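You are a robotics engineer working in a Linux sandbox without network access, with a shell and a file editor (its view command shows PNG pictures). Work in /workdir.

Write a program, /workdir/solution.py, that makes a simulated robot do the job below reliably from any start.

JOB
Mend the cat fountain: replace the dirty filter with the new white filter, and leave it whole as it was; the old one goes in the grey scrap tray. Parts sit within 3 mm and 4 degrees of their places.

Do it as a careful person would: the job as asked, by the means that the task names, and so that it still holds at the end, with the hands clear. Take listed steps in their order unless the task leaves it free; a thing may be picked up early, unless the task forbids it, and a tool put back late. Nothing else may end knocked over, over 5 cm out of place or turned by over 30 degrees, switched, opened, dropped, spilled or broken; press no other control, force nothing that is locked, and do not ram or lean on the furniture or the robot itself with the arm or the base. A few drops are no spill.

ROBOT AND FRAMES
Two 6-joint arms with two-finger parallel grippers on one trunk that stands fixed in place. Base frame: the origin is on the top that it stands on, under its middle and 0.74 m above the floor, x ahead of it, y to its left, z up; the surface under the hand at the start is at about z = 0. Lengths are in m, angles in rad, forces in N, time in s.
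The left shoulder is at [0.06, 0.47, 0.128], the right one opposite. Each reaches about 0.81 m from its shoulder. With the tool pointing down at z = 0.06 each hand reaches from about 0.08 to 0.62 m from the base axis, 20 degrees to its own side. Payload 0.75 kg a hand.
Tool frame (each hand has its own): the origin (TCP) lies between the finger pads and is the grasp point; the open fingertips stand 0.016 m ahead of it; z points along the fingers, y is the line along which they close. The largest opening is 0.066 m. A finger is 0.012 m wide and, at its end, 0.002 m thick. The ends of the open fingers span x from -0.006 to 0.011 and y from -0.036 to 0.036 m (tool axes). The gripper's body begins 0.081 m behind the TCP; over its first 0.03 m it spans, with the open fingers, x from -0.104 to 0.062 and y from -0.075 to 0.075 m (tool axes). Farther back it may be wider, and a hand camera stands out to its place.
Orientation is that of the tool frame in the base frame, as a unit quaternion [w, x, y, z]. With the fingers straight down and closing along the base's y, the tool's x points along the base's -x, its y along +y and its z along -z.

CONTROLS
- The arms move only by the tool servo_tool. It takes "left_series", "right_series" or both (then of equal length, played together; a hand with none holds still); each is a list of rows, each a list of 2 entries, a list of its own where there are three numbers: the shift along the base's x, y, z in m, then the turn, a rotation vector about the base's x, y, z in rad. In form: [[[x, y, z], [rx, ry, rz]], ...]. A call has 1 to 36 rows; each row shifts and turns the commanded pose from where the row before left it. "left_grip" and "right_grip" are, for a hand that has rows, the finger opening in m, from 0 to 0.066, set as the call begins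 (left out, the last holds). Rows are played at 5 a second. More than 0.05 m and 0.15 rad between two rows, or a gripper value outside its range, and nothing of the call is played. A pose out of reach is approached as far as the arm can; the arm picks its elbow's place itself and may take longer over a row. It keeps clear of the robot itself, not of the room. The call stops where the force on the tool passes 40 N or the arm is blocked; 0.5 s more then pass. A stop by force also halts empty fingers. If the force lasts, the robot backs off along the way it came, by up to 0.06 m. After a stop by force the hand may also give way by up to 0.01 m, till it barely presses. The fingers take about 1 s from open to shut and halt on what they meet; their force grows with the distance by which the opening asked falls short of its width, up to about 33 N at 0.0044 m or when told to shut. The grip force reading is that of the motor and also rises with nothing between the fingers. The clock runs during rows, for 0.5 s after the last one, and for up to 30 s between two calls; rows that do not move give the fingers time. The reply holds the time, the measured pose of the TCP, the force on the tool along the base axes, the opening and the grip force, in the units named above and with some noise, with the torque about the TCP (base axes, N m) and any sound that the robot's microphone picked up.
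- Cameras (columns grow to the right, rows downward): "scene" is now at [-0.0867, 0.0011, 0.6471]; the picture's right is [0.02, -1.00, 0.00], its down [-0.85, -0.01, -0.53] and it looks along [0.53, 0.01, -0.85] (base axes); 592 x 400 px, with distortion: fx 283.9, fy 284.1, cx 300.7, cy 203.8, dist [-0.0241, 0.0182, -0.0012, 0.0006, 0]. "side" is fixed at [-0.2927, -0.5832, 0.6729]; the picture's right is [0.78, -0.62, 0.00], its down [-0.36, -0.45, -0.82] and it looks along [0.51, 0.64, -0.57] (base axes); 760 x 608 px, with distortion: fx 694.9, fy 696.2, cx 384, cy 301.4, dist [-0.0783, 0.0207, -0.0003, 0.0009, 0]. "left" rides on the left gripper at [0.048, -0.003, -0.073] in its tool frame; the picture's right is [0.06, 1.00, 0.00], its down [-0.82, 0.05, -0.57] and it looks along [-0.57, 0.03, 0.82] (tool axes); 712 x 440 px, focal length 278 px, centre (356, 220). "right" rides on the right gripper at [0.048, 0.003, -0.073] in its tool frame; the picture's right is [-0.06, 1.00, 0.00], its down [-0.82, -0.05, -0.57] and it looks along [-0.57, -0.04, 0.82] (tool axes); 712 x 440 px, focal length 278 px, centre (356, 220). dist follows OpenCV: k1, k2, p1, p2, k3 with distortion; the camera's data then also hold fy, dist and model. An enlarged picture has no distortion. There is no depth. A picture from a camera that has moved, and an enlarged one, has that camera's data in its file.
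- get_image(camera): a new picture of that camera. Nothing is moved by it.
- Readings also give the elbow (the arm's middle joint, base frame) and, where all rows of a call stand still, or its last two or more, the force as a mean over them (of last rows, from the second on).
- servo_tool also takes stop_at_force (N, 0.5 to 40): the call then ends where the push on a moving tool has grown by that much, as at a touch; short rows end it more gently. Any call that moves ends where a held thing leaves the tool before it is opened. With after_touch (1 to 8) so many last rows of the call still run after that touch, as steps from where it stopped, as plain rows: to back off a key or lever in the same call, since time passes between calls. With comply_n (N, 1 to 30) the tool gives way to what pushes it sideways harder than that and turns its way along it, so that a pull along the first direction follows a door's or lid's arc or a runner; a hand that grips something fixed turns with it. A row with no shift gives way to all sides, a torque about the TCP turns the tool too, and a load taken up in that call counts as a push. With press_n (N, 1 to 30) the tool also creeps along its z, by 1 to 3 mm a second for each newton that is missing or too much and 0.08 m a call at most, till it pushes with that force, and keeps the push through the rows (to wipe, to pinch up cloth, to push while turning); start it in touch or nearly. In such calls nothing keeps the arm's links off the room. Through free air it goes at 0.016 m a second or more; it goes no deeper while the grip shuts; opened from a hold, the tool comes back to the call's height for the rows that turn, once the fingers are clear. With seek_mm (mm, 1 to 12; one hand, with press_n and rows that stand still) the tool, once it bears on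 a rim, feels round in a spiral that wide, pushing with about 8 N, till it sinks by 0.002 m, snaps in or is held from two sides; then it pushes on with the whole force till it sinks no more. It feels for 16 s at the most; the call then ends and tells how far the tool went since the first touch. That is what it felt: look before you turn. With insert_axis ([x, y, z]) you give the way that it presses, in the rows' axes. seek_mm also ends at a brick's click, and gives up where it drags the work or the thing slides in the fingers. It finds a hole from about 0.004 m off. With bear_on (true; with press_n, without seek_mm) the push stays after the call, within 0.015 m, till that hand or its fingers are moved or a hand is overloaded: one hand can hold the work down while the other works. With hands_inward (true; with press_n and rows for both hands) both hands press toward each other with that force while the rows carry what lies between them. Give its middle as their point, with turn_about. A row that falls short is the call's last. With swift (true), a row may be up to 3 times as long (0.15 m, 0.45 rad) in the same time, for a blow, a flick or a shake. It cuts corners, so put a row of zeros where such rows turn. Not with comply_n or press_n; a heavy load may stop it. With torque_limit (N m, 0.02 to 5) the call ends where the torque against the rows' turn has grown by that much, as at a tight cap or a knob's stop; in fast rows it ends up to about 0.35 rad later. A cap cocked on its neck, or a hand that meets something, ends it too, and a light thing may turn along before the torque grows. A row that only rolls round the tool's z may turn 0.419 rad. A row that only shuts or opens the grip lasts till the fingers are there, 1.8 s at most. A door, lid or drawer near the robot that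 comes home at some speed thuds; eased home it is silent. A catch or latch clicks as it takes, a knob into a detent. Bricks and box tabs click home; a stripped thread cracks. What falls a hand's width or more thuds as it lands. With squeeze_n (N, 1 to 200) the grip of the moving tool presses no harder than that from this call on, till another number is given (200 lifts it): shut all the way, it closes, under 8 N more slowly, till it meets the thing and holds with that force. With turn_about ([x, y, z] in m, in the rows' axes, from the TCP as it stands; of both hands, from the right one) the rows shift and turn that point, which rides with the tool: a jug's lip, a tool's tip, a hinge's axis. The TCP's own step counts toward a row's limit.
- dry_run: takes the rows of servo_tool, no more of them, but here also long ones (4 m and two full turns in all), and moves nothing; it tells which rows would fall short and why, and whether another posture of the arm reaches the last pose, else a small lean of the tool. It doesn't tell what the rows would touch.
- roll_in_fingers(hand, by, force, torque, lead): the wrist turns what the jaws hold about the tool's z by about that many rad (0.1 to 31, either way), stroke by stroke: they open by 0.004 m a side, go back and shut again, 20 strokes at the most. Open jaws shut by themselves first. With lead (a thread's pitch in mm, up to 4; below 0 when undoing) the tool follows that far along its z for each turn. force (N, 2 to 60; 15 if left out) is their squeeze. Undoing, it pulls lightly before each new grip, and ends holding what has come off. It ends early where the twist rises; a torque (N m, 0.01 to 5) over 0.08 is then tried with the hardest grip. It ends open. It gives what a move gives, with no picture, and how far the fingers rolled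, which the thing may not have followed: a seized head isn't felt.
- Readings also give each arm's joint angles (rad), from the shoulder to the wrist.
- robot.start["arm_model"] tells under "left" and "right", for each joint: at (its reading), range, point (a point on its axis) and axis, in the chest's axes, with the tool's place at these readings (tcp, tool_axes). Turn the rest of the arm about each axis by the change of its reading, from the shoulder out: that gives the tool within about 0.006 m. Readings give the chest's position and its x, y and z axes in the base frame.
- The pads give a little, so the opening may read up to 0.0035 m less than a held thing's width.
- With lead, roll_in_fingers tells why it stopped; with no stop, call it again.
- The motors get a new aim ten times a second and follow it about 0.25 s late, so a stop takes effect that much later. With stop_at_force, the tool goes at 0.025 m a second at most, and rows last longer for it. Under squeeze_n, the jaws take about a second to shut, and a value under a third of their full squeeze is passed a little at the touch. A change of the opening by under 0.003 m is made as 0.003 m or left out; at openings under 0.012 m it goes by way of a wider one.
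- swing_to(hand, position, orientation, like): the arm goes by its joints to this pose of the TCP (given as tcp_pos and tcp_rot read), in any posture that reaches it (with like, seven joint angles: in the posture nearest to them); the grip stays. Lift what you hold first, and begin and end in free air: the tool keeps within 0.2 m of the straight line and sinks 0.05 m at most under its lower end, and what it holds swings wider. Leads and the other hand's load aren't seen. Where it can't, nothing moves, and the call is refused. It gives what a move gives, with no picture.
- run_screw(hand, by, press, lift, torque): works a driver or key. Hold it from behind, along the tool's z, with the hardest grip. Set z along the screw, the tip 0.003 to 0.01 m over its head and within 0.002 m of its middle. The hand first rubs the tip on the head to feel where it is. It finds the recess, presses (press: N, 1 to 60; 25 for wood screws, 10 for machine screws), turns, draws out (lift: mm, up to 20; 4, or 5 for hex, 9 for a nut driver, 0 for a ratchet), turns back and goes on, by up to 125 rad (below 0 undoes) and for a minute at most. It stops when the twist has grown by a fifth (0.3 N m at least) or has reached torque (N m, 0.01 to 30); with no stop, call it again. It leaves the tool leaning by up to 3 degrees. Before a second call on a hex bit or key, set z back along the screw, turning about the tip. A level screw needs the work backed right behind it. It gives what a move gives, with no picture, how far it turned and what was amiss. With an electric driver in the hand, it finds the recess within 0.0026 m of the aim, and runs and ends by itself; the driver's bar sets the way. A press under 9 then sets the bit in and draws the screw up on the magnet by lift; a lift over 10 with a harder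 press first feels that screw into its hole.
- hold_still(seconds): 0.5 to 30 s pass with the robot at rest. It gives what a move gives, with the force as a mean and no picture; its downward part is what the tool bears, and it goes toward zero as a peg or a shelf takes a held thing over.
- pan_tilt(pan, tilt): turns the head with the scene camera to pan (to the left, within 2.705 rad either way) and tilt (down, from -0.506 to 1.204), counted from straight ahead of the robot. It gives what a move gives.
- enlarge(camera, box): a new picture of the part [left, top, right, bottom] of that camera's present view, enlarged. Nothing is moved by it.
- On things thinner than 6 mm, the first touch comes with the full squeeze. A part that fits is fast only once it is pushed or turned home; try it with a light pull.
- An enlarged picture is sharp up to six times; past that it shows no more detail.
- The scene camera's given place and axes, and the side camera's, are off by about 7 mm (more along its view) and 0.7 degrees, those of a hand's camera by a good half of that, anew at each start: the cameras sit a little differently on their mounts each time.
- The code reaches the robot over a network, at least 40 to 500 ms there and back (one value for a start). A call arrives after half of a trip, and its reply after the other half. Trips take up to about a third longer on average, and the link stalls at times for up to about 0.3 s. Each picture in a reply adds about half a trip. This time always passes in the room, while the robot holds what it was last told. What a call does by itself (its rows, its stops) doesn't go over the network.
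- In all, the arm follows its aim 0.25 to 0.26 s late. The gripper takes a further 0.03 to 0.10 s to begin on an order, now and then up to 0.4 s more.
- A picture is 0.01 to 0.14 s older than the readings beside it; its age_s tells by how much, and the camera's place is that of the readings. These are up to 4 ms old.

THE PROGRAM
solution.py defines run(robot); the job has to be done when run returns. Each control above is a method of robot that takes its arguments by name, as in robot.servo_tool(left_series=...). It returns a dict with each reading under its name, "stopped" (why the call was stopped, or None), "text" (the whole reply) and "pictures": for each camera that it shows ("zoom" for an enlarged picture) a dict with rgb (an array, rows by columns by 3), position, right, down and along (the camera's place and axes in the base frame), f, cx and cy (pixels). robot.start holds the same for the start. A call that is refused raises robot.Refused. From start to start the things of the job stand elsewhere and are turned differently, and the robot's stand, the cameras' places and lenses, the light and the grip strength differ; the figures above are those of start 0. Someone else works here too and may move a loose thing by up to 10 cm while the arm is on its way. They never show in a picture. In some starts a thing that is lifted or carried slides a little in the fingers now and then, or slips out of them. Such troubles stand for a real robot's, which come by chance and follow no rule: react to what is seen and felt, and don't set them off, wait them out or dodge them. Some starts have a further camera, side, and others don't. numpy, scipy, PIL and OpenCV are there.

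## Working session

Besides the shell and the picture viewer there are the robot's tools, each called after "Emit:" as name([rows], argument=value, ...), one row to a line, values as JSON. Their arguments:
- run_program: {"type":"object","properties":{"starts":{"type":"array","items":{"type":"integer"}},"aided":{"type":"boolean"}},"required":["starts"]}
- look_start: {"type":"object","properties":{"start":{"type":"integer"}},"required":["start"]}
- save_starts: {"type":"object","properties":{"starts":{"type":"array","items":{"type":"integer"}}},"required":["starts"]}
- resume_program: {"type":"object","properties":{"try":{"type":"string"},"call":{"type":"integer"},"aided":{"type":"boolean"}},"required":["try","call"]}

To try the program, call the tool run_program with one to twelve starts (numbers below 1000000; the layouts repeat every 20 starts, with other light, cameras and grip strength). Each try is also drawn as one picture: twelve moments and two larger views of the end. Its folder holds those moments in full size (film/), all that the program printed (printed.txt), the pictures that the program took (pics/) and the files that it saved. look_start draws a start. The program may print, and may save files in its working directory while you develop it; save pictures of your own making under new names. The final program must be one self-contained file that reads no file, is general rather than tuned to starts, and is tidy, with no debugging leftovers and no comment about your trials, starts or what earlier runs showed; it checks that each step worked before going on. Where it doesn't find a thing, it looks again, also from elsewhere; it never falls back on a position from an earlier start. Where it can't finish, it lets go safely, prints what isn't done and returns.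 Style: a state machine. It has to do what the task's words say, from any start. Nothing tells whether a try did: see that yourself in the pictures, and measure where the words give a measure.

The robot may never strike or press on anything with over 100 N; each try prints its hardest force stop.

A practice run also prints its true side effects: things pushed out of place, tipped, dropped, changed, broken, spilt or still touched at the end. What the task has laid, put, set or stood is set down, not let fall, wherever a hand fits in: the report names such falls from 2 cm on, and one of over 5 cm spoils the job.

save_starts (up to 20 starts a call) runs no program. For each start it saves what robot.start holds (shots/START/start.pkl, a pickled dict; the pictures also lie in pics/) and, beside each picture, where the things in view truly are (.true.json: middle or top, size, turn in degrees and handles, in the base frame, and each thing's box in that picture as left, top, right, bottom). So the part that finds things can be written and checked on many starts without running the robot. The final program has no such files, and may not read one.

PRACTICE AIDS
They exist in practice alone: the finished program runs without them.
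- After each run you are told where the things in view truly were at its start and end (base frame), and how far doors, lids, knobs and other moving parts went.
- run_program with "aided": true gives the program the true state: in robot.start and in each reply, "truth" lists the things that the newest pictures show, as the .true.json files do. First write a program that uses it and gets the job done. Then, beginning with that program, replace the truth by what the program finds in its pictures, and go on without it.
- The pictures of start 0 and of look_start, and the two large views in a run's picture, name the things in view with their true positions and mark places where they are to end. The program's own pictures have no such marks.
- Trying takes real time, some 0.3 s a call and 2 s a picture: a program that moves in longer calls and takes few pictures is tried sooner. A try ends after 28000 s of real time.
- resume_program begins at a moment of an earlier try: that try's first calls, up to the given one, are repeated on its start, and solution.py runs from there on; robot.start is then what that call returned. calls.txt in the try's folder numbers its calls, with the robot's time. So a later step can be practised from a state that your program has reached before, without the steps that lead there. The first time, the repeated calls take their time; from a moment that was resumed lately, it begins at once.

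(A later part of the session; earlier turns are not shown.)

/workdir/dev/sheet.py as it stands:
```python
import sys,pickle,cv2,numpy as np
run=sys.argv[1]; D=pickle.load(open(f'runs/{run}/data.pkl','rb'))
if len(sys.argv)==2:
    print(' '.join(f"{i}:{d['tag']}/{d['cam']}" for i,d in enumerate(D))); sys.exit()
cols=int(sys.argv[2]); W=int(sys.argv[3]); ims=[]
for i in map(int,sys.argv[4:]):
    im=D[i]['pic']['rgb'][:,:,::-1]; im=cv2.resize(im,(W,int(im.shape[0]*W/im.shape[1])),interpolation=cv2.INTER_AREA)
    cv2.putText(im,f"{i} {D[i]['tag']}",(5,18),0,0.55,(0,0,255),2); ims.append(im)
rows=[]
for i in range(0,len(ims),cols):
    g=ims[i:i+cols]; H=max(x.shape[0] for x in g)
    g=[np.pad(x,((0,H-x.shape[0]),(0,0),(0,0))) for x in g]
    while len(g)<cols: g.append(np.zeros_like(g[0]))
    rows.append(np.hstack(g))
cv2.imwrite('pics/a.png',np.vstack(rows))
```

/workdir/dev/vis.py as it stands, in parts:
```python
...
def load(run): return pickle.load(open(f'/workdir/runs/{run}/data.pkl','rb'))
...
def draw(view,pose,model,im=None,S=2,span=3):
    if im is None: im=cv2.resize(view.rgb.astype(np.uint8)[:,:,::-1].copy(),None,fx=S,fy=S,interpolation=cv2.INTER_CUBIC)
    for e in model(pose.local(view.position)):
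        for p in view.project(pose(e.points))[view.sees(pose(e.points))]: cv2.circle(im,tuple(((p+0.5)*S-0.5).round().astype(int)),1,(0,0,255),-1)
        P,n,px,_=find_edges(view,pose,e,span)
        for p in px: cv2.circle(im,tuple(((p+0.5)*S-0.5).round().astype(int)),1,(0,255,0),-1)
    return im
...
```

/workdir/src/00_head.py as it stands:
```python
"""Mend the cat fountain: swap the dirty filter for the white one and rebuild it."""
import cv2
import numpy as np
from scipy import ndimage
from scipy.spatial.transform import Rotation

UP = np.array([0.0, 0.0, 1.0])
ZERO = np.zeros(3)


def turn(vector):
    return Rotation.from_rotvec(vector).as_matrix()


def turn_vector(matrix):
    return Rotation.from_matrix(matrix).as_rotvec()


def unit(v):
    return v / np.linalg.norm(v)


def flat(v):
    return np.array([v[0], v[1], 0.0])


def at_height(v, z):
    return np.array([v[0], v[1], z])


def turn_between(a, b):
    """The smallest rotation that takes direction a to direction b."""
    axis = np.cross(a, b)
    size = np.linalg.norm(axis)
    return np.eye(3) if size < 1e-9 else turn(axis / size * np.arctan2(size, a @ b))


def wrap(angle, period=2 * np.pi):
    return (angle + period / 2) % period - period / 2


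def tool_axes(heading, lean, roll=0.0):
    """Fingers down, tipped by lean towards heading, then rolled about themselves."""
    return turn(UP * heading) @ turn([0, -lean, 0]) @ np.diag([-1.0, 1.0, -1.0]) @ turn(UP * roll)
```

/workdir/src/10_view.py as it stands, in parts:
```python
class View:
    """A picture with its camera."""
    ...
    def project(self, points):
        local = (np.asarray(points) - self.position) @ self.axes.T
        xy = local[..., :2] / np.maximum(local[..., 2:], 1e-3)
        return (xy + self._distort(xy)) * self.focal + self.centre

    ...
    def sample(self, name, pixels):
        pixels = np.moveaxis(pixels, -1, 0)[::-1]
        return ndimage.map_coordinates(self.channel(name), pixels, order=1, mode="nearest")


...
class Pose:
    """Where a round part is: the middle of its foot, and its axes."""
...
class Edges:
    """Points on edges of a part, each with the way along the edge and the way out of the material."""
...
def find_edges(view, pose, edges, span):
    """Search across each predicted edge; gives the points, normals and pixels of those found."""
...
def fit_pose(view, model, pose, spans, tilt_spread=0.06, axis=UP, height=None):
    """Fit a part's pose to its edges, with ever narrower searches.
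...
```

View /workdir/pics/a.png

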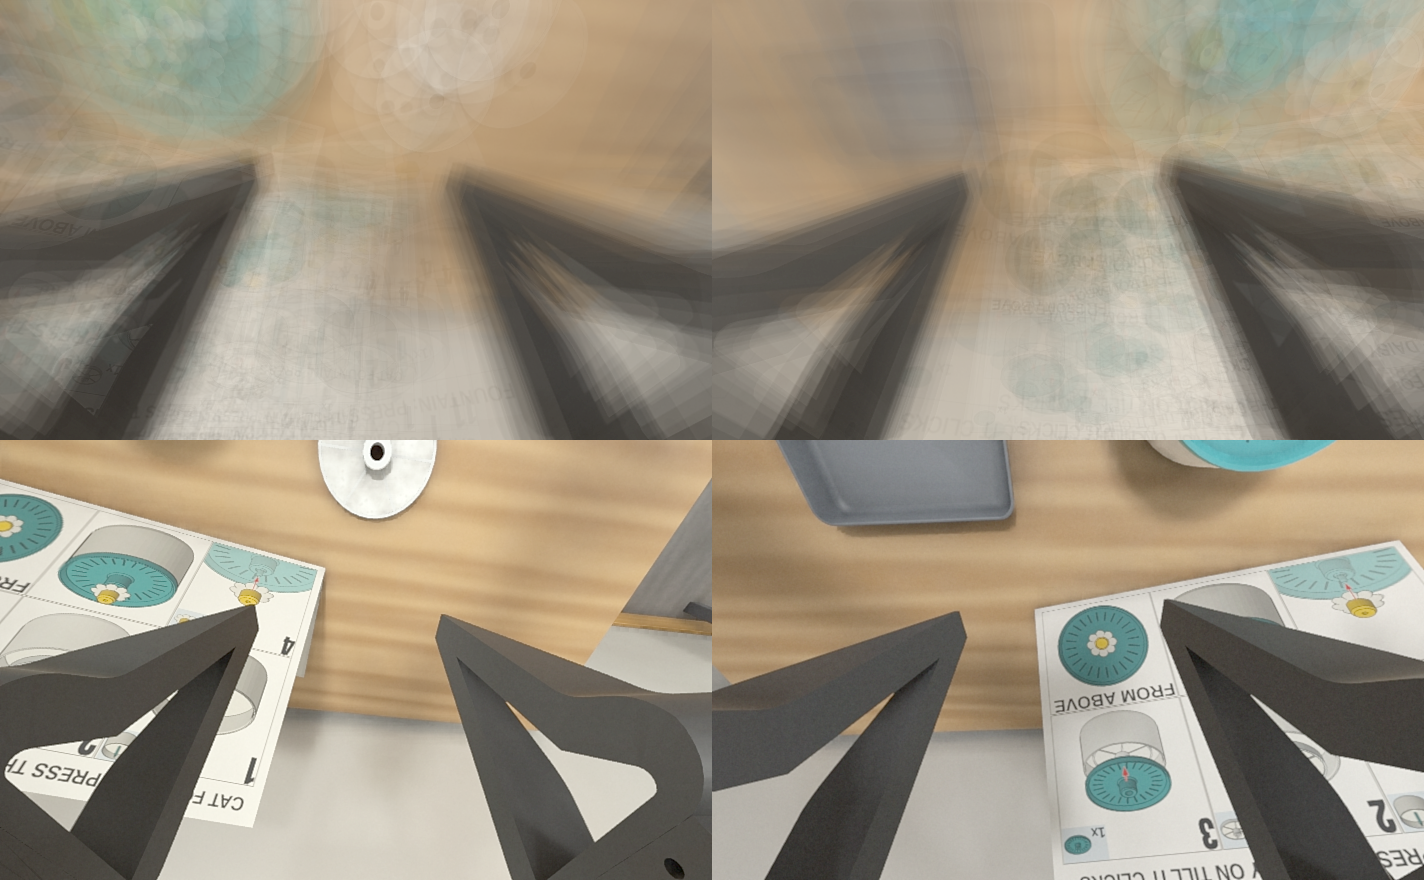

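View /workdir/pics/b.png

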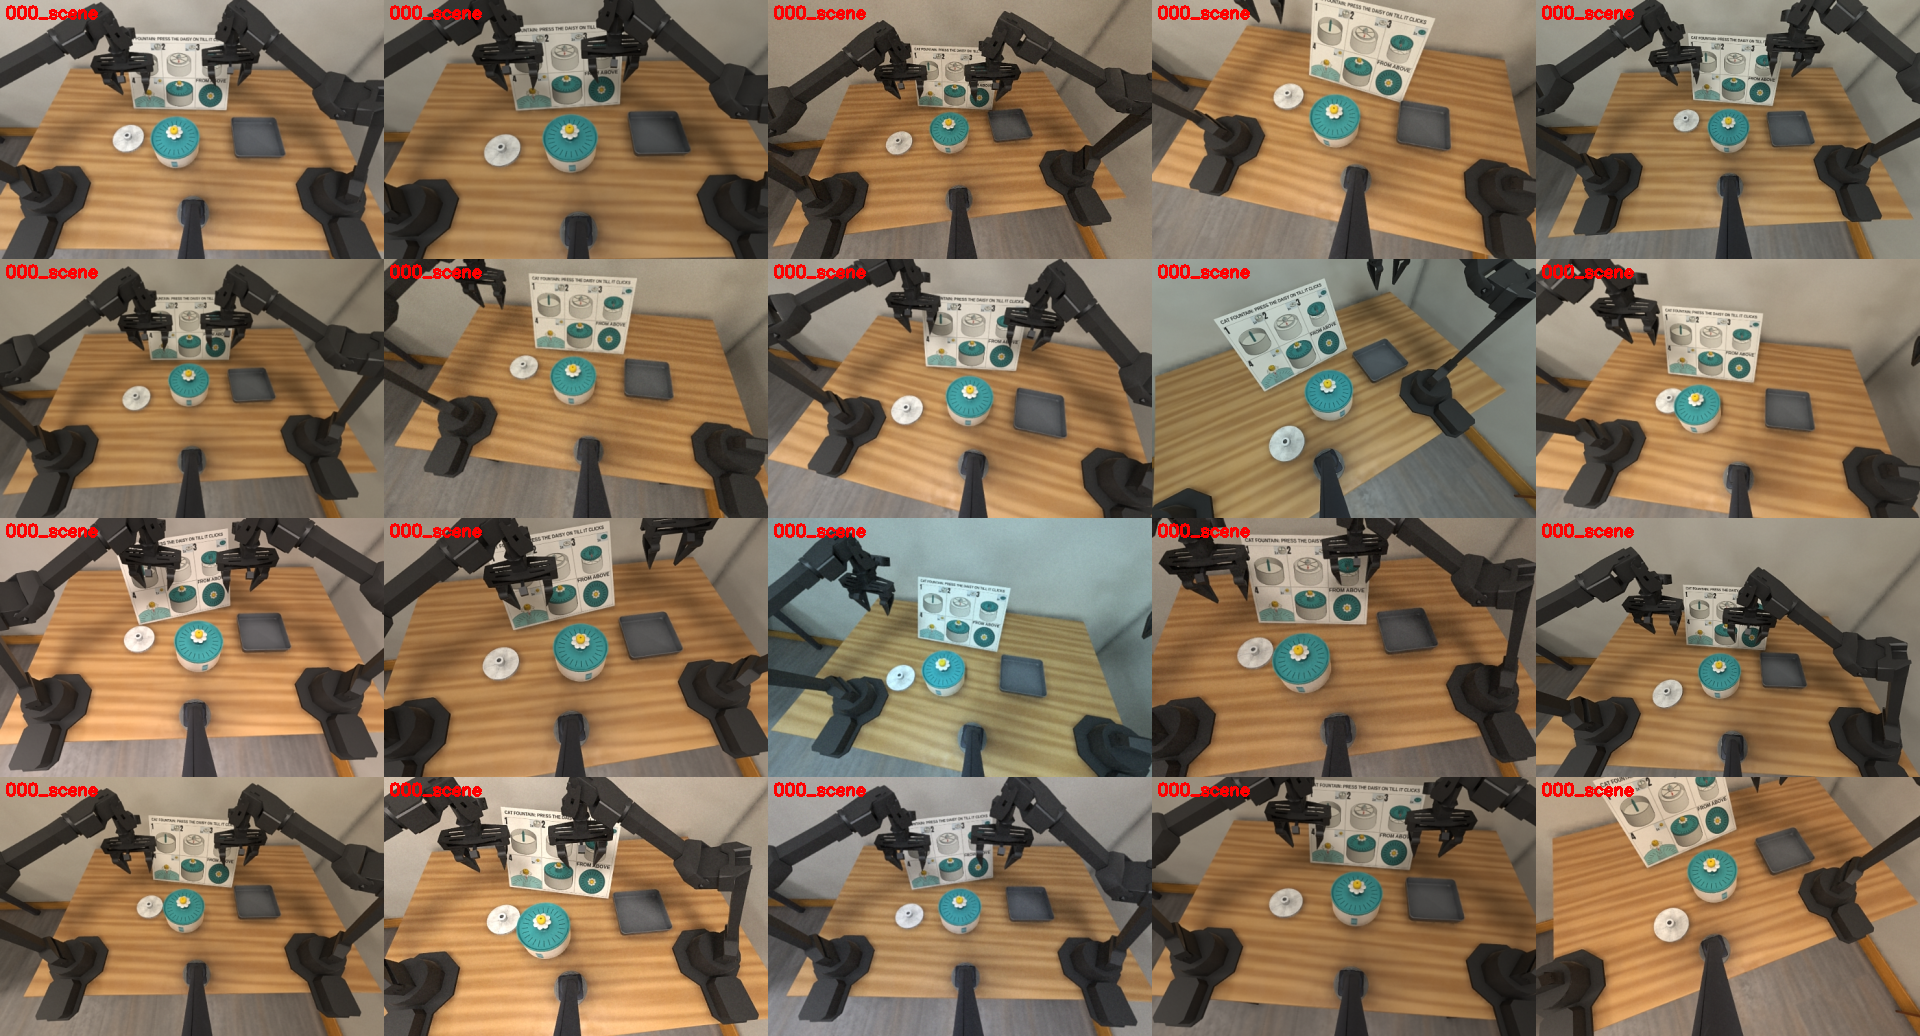

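```bash
cd /workdir; cat > dev/t4.py <<'E'
exec(open('dev/vis.py').read())
from scipy.optimize import least_squares
V=[]
for s in range(20):
    S=pickle.load(open(f'shots/{s}/start.pkl','rb'))
    for h in ('left','right'):
        v=View(S['pictures'][h]); R=Rotation.from_quat(np.roll(S[h+'_tcp_rot'],-1)).as_matrix(); p=np.array(S[h+'_tcp_pos'])
        v.position=(v.position-p)@R; v.axes=v.axes@R; v._channels['robot']=np.zeros((440,712),np.float32); V.append(v)
v=V[0]
def ray(px): return np.r_[(np.array(px)-v.centre)/v.focal,1]@v.axes
def ony(px,y): r=ray(px); return v.position+r*(y-v.position[1])/r[1]
for px,y in (((258,160),-.033),((260,186),-.033),((150,440),-.033),((452,170),.033),((449,196),.033),((540,440),.033),((60,228),-.065),((650,250),.065)): print(ony(px,y))
def model_of(x):
    def m(eye):
        out=[]
        for s in (-1,1):
            A=np.array([x[0],s*.033,x[1]]);B=np.array([x[2],s*.033,x[1]]);C=np.array([x[3],s*.033,-0.04]);A2=np.array([x[4],s*x[7],x[1]]);D=np.array([x[5],s*x[6],-0.02])
            for P,Q,n,lo,hi,o in ((A,B,4,.25,.75,[0,-s,0]),(B,C,16,.05,.95,[0,-s,0]),(A2,D,16,.1,.95,[1,0,0.3])):
                t=np.linspace(lo,hi,n)[:,None]; out.append(Edges('dark',P+t*(Q-P),np.tile(unit(Q-P),(n,1)),np.tile(o,(n,1)).astype(float),contrast=15))
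        return out
    return m
x=np.array([0.005,0.016,-0.005,-0.02,0.005,0.012,0.06,0.035])
def fit(v,m):
    best=None
    E=m(0); P=np.concatenate([e.points for e in E]); 
    for dx in (-.006,0,.006):
      for dy in (-.006,0,.006):
        p=fit_pose(v,m,Pose([dx,dy,0]),[24,12,6,3,2],tilt_spread=0.007)
        if best is None or p.support>best.support: best=p
    return best
for it in range(3):
    m=model_of(x); F=[fit(v,m) for v in V]; print([p.support for p in F])
    obs=[]
    for v,p in zip(V,F):
        o=[]
        for E in m(0):
            pts,n,px,_=find_edges(v,p,E,5 if it else 12); o.append((np.array([np.argmin(np.linalg.norm(E.points-q,axis=1)) for q in pts],int),n,px))
        obs.append(o)
    def res(z):
        E=model_of(x+z[:8]*1e-3)(0); r=[z[:8]*0.02]
        for j,(v,o) in enumerate(zip(V,obs)):
            d=z[8+6*j:][:6]; q=Pose(d[:3]*1e-3,turn(d[3:]*1e-3)); r.append(d/[4,4,4,7,7,7])
            for e,(idx,n,px) in zip(E,o): r.append(np.sum((v.project(q(e.points[idx]))-px)*n,1)*2)
        return np.concatenate(r)
    z0=np.r_[np.zeros(8),np.concatenate([np.r_[p.pos,turn_vector(p.rot)]*1e3 for p in F])]
    s=least_squares(res,z0,loss='soft_l1',f_scale=1.0,max_nfev=12); x=x+s.x[:8]*1e-3; Z=s.x[8:].reshape(-1,6)
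    print(x*1e3,'mean',Z.mean(0),'std',Z.std(0),np.median(np.abs(s.fun)))
m=model_of(x); F=[fit(v,m) for v in V]; print([p.support for p in F])
print(np.array([np.r_[p.pos,turn_vector(p.rot)]*1e3 for p in F]).round(1)[:14]); print(Z[:14].round(1))
cv2.imwrite('pics/a.png',np.vstack([np.hstack([draw(V[i+j],F[i+j],m,S=1) for j in (0,1)]) for i in (6,14)]))
E
time python3 dev/t4.py
```

```text
[ 0.0074 -0.033   0.0166]
[-0.0017 -0.033   0.0147]
[-0.0119 -0.033  -0.0564]
[0.0094 0.033  0.0129]
[0.0015 0.033  0.0092]
[-0.0084  0.033  -0.0562]
[ 0.0066 -0.065  -0.024 ]
[ 0.0111  0.065  -0.0273]
[26, 29, 32, 28, 22, 35, 34, 25, 31, 27, 24, 35, 24, 26, 26, 28, 28, 33, 28, 24, 24, 30, 25, 27, 25, 33, 30, 29, 25, 28, 24, 25, 26, 23, 41, 26, 28, 28, 31, 26]
[  5.0735  19.789   -5.7718 -17.7487  -0.8469  14.406   46.6715  60.1599] mean [ -2.3169  -1.2847   6.2185  -0.2978   0.2506 -11.3072] std [  6.4259   4.8375  12.4531   2.2749   1.6127 110.5358] 1.6199899619009264
[29, 45, 51, 48, 45, 40, 36, 39, 45, 38, 35, 51, 53, 33, 54, 53, 37, 53, 53, 42, 63, 58, 35, 49, 46, 35, 49, 47, 44, 53, 57, 41, 49, 52, 57, 53, 47, 51, 59, 49]
[ 12.0871  22.3139  -4.9423 -15.9932  -0.264   15.0454  47.7403  56.8117] mean [ 3.3601  0.2641 -2.5033 -0.836  -2.3242  3.0697] std [ 4.1417  3.9294  8.1469 10.1167  8.0268 43.7607] 0.40690262145874456
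[36, 60, 65, 56, 60, 44, 43, 50, 57, 42, 47, 60, 48, 42, 68, 64, 45, 59, 47, 58, 70, 70, 41, 61, 64, 38, 57, 56, 51, 54, 68, 48, 54, 69, 70, 60, 68, 44, 69, 70]
[ 12.6508  22.8691  -4.6581 -15.5777   2.4814  15.5366  47.4357  46.2197] mean [ 3.9354  0.3448 -6.4678 -0.4633 -1.9309  5.5489] std [ 3.5866  3.0915  5.8817  7.4155  4.5668 30.5791] 0.3105947003122038
[40, 70, 69, 62, 63, 57, 60, 59, 52, 43, 70, 66, 52, 61, 68, 62, 61, 69, 43, 68, 70, 70, 59, 68, 70, 47, 68, 63, 64, 59, 70, 57, 65, 70, 69, 59, 70, 50, 69, 70]
[[ -4.9   1.6  -4.    0.5  -2.4 -15. ]
 [  6.8   0.9 -13.1   1.7  -2.3   3.4]
 [  6.9   2.3 -10.5 -10.3   0.5  -6.5]
 [  4.9  -3.9  -6.7   8.    0.6   2.7]
 [  4.8   2.  -13.6  -6.7  -2.9  -9. ]
 [  1.5  -0.6  -5.6   4.9  -4.2   7.5]
 [  0.4  -3.5  -6.4   2.4  -4.4  -3.5]
 [  0.9  -3.3  -4.8   6.2  -3.2   5. ]
 [  0.6   7.2  -5.5   0.6  -6.3  96. ]
 [ -1.9  -6.3   2.1   1.8  -1.  -51.8]
 [  1.2  -1.6  -7.8   1.3  -7.1  -2.6]
 [  9.   -2.1 -13.3  10.4   0.6  14.2]
 [  8.5   3.7  -6.5  -2.6   3.6   2.5]
 [ -1.7   3.6  -1.4   0.5  -5.5  -3.6]]
[[ -3.2   4.    1.6   2.5  -5.6  85.7]
 [  6.8   0.9 -12.9   1.6  -1.7   3.5]
 [  7.    2.3 -10.3 -13.4   2.1  -6.1]
 [  5.   -3.9  -6.4  13.5   0.9   0.9]
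 [  4.8   2.  -13.  -11.7  -2.3  -8.8]
 [ -5.5   5.4  16.4   2.9  -2.2  52.4]
 [  0.6  -3.5  -5.8   4.9  -4.9  -3. ]
 [  1.1  -3.4  -4.3   9.9  -2.6   1.4]
 [  0.6   7.1  -5.5   0.4  -6.3  91.5]
 [ -1.6  -6.2   2.4   1.7  -3.4 -55.8]
 [  1.3  -1.7  -7.2   1.2  -7.2  -2.7]
 [  9.   -2.2 -13.2  14.9   2.8  13.8]
 [  8.5   3.4  -6.6 -11.1   3.8  -0.3]
 [ -1.4   3.6  -0.4  -1.3  -5.4  -2.1]]
real	1m36.466s
user	1m40.561s
sys	0m0.510s
```

View /workdir/pics/a.png

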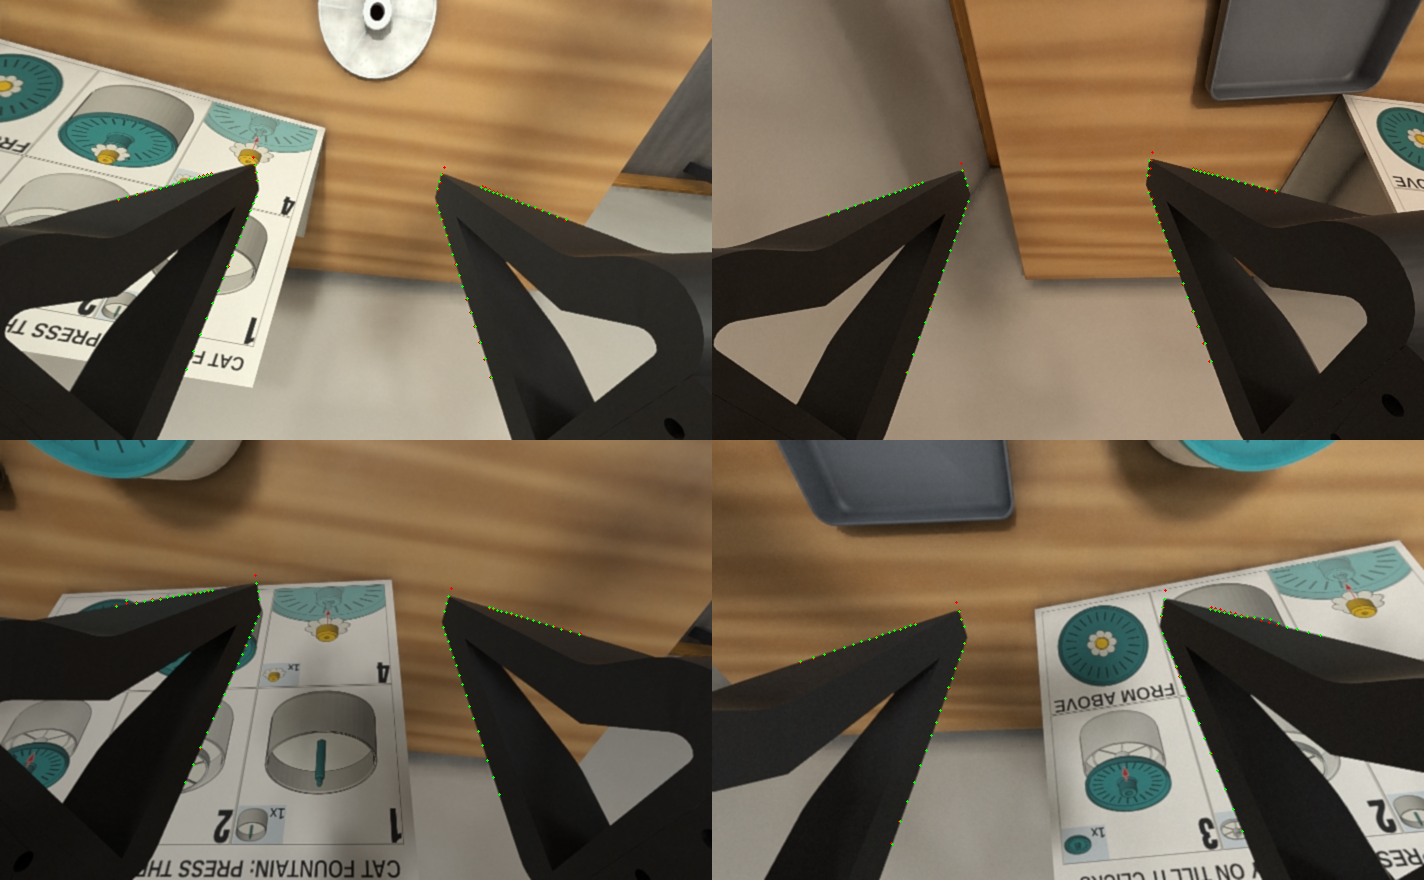

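```bash
cd /workdir; cat > dev/t4.py <<'E'
exec(open('dev/vis.py').read())
from scipy.optimize import least_squares
V=[]
for s in range(20):
    S=pickle.load(open(f'shots/{s}/start.pkl','rb'))
    for h in ('left','right'):
        v=View(S['pictures'][h]); R=Rotation.from_quat(np.roll(S[h+'_tcp_rot'],-1)).as_matrix(); p=np.array(S[h+'_tcp_pos'])
        v.position=(v.position-p)@R; v.axes=v.axes@R; v._channels['robot']=np.zeros((440,712),np.float32); V.append(v)
def model_of(x):
    def m(eye):
        out=[]
        for s in (-1,1):
            A=np.array([x[0],s*.033,x[1]]);B=np.array([x[2],s*.033,x[3]]);C=np.array([x[4],s*.033,-0.04]);D=np.array([x[5],s*x[6],-0.01])
            for P,Q,n,lo,hi,o in ((A,B,6,.2,.8,[0,-s,0]),(B,C,12,.05,.95,[0,-s,0]),(A,D,12,.1,.95,[1,0,0.3])):
                t=np.linspace(lo,hi,n)[:,None]; out.append(Edges('dark',P+t*(Q-P),np.tile(unit(Q-P),(n,1)),np.tile(o,(n,1)).astype(float),contrast=15))
        return out
    return m
x=np.array([0.0084,0.0148,0,0.012,-0.008,0.0088,0.053])
def search(v,m):
    E=m(0); P=np.concatenate([e.points for e in E]); O=np.concatenate([e.outward for e in E]); c=np.zeros(3)
    for st,n in ((0.002,7),(0.0006,4)):
        g=np.arange(-n,n+1)*st; off=c+np.stack(np.meshgrid(g,g,g),-1).reshape(-1,1,3)
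        s=np.clip(v.sample('dark',v.project(P+off-st*O))-v.sample('dark',v.project(P+off+st*O)),-40,40).sum(1); c=off[np.argmax(s),0]
    p=Pose(c); p.support=int(s.max()/len(P)); return p
for it in range(3):
    m=model_of(x); F=[search(v,m) for v in V]; print([p.support for p in F])
    obs=[]
    for v,p in zip(V,F):
        o=[]
        for E in m(0):
            pts,n,px,_=find_edges(v,p,E,4); o.append((np.array([np.argmin(np.linalg.norm(E.points-q,axis=1)) for q in pts],int),n,px))
        obs.append(o)
    def res(z):
        E=model_of(x+z[:7]*1e-3)(0); Z=z[7:].reshape(-1,6); r=[z[:7]*0.02,Z.mean(0)*30]
        for d,v,o in zip(Z,V,obs):
            q=Pose(d[:3]*1e-3,turn(d[3:]*1e-3)); r.append(d/[4,4,4,5,5,5])
            for e,(idx,n,px) in zip(E,o): r.append(np.sum((v.project(q(e.points[idx]))-px)*n,1)*2)
        return np.concatenate(r)
    z0=np.r_[np.zeros(7),np.concatenate([np.r_[p.pos,0,0,0]*1e3 for p in F])]
    s=least_squares(res,z0,loss='soft_l1',f_scale=2.0,max_nfev=8); x=x+s.x[:7]*1e-3; Z=s.x[7:].reshape(-1,6)
    print(x*1e3,'mean',Z.mean(0),'std',Z.std(0),np.median(np.abs(s.fun)))
m=model_of(x); F=[search(v,m) for v in V]; print([p.support for p in F])
print(np.c_[np.array([p.pos*1e3 for p in F]),Z].round(1)[:16]); print((np.array([p.pos*1e3 for p in F])-Z[:,:3]).std(0))
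cv2.imwrite('pics/a.png',np.vstack([np.hstack([draw(V[i+j],F[i+j],m,S=1) for j in (0,1)]) for i in (8,24)]))
E
time python3 dev/t4.py
```

```text
[32, 25, 26, 25, 25, 25, 30, 27, 30, 28, 26, 24, 25, 26, 25, 27, 25, 25, 23, 23, 26, 26, 31, 25, 27, 23, 25, 28, 29, 25, 24, 28, 30, 26, 25, 25, 26, 23, 22, 25]
[ 8.6424 12.665  -0.6908 12.0898 -9.5404 11.6626 48.5733] mean [ 0.0845  0.0816  3.3511 -0.0094  0.0001  0.0177] std [3.3103 2.878  4.8277 0.7305 0.1979 0.8472] 0.8304818268213388
[39, 39, 37, 36, 36, 35, 39, 36, 38, 37, 39, 35, 34, 25, 36, 37, 38, 38, 34, 36, 39, 38, 39, 39, 39, 32, 39, 35, 36, 34, 37, 38, 40, 39, 36, 32, 38, 31, 34, 37]
[  9.3525  11.8836  -1.0573  11.9073 -10.0262  12.6875  46.2946] mean [ 0.3     0.0867  3.4576 -0.0157  0.0003  0.0208] std [3.6086 2.873  4.3374 0.3491 0.0605 0.3806] 0.6463627354323099
[39, 40, 40, 39, 39, 36, 40, 38, 39, 36, 39, 38, 37, 33, 39, 39, 37, 39, 39, 37, 40, 39, 39, 39, 40, 35, 39, 38, 35, 36, 39, 39, 40, 39, 40, 35, 39, 34, 36, 39]
[  9.1714  16.0513  -1.2479  16.2391 -10.8739  16.081   38.4151] mean [ 0.4952  0.0858 -0.719  -0.0334 -0.0001  0.0304] std [3.5232 2.8516 4.394  6.1291 2.0662 3.9056] 0.3768916569715685
[39, 40, 39, 38, 39, 37, 40, 38, 38, 37, 39, 36, 38, 32, 39, 39, 37, 39, 37, 37, 39, 39, 40, 39, 40, 34, 39, 31, 38, 37, 38, 39, 40, 39, 39, 36, 39, 31, 36, 38]
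[[ -8.2   2.    5.6  -8.1   1.9   4.5  -1.6  -3.1  -4.4]
 [  3.2   0.6  -6.8   3.4   0.9  -6.2   0.8   0.9   1. ]
 [  3.2   2.6  -3.4   3.6   2.6  -3.5  -6.7   2.    1.7]
 [  1.2  -4.    0.6   1.5  -4.1   0.4  10.    0.2  -4.8]
 [  1.8   2.   -6.6   1.6   2.2  -6.2  -6.4   2.   -3.2]
 [ -1.4  -0.8   1.4  -1.8  -0.8   1.8   5.3  -0.9   0.9]
 [ -3.4  -3.4   1.8  -2.9  -3.6   1.2   5.4  -2.5  -2.7]
 [ -2.6  -3.4   2.6  -2.4  -3.6   2.7   8.7  -1.3  -3. ]
 [ -4.6   4.6  -2.8  -4.5   5.   -2.7  -8.9  -1.    1.1]
 [ -6.6  -5.4   7.4  -6.3  -5.3   7.1   9.7  -1.6  -1.1]
 [ -2.2  -2.   -0.4  -2.1  -1.7  -0.3   3.   -1.6  -1.9]
 [  6.   -2.6  -7.6   5.7  -2.5  -6.7   7.8   2.9   5.6]
 [  5.2   3.4  -0.2   5.1   3.6   0.1 -10.8   2.9   4.2]
 [ -4.8   4.    6.4  -5.    3.7   6.7  -1.7  -1.8  -2. ]
 [  3.2  -0.8   2.6   3.2  -0.9   2.3  -3.8   1.4   6.5]
 [  2.6  -1.2  -5.6   2.6  -1.2  -5.4   4.9   1.7   0.5]]
[0.2345 0.2174 0.6375]
real	0m52.440s
user	0m55.074s
sys	0m1.309s
```

```bash
cd /workdir; python3 dev/sheet.py 015_start6; python3 - <<'E'
exec(open('dev/vis.py').read())
D=load('012_start6'); E=load('014_start6')
def crop(d,b,S):
    im=d['pic']['rgb'][b[1]:b[3],b[0]:b[2],::-1]; return cv2.resize(im,(640,480),interpolation=cv2.INTER_CUBIC)
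g=lambda im:(255*(im/255.)**0.75).astype(np.uint8)
ims=[crop(D[17],(330,60,610,270),1),crop(D[29],(240,60,480,240),1),crop(D[25],(150,0,630,360),1),crop(D[11],(250,40,490,220),1),crop(E[2],(240,80,480,260),1),crop(D[38],(240,80,520,340),1)]
cv2.imwrite('pics/a.png',g(np.vstack([np.hstack(ims[:3]),np.hstack(ims[3:])])))
E
```

```text
0:teal dish_held/left 1:teal dish_above/left 2:teal dish_above_full/scene 3:teal dish_above/scene 4:dish_in/left 5:daisy_look/left 6:daisy_hover/left 7:daisy_grip/left 8:daisy spout_held/left 9:daisy spout_above/left 10:daisy spout_above_full/scene 11:daisy spout_above/scene 12:daisy_touch/left 13:daisy_pressed/left 14:daisy_in/left
```

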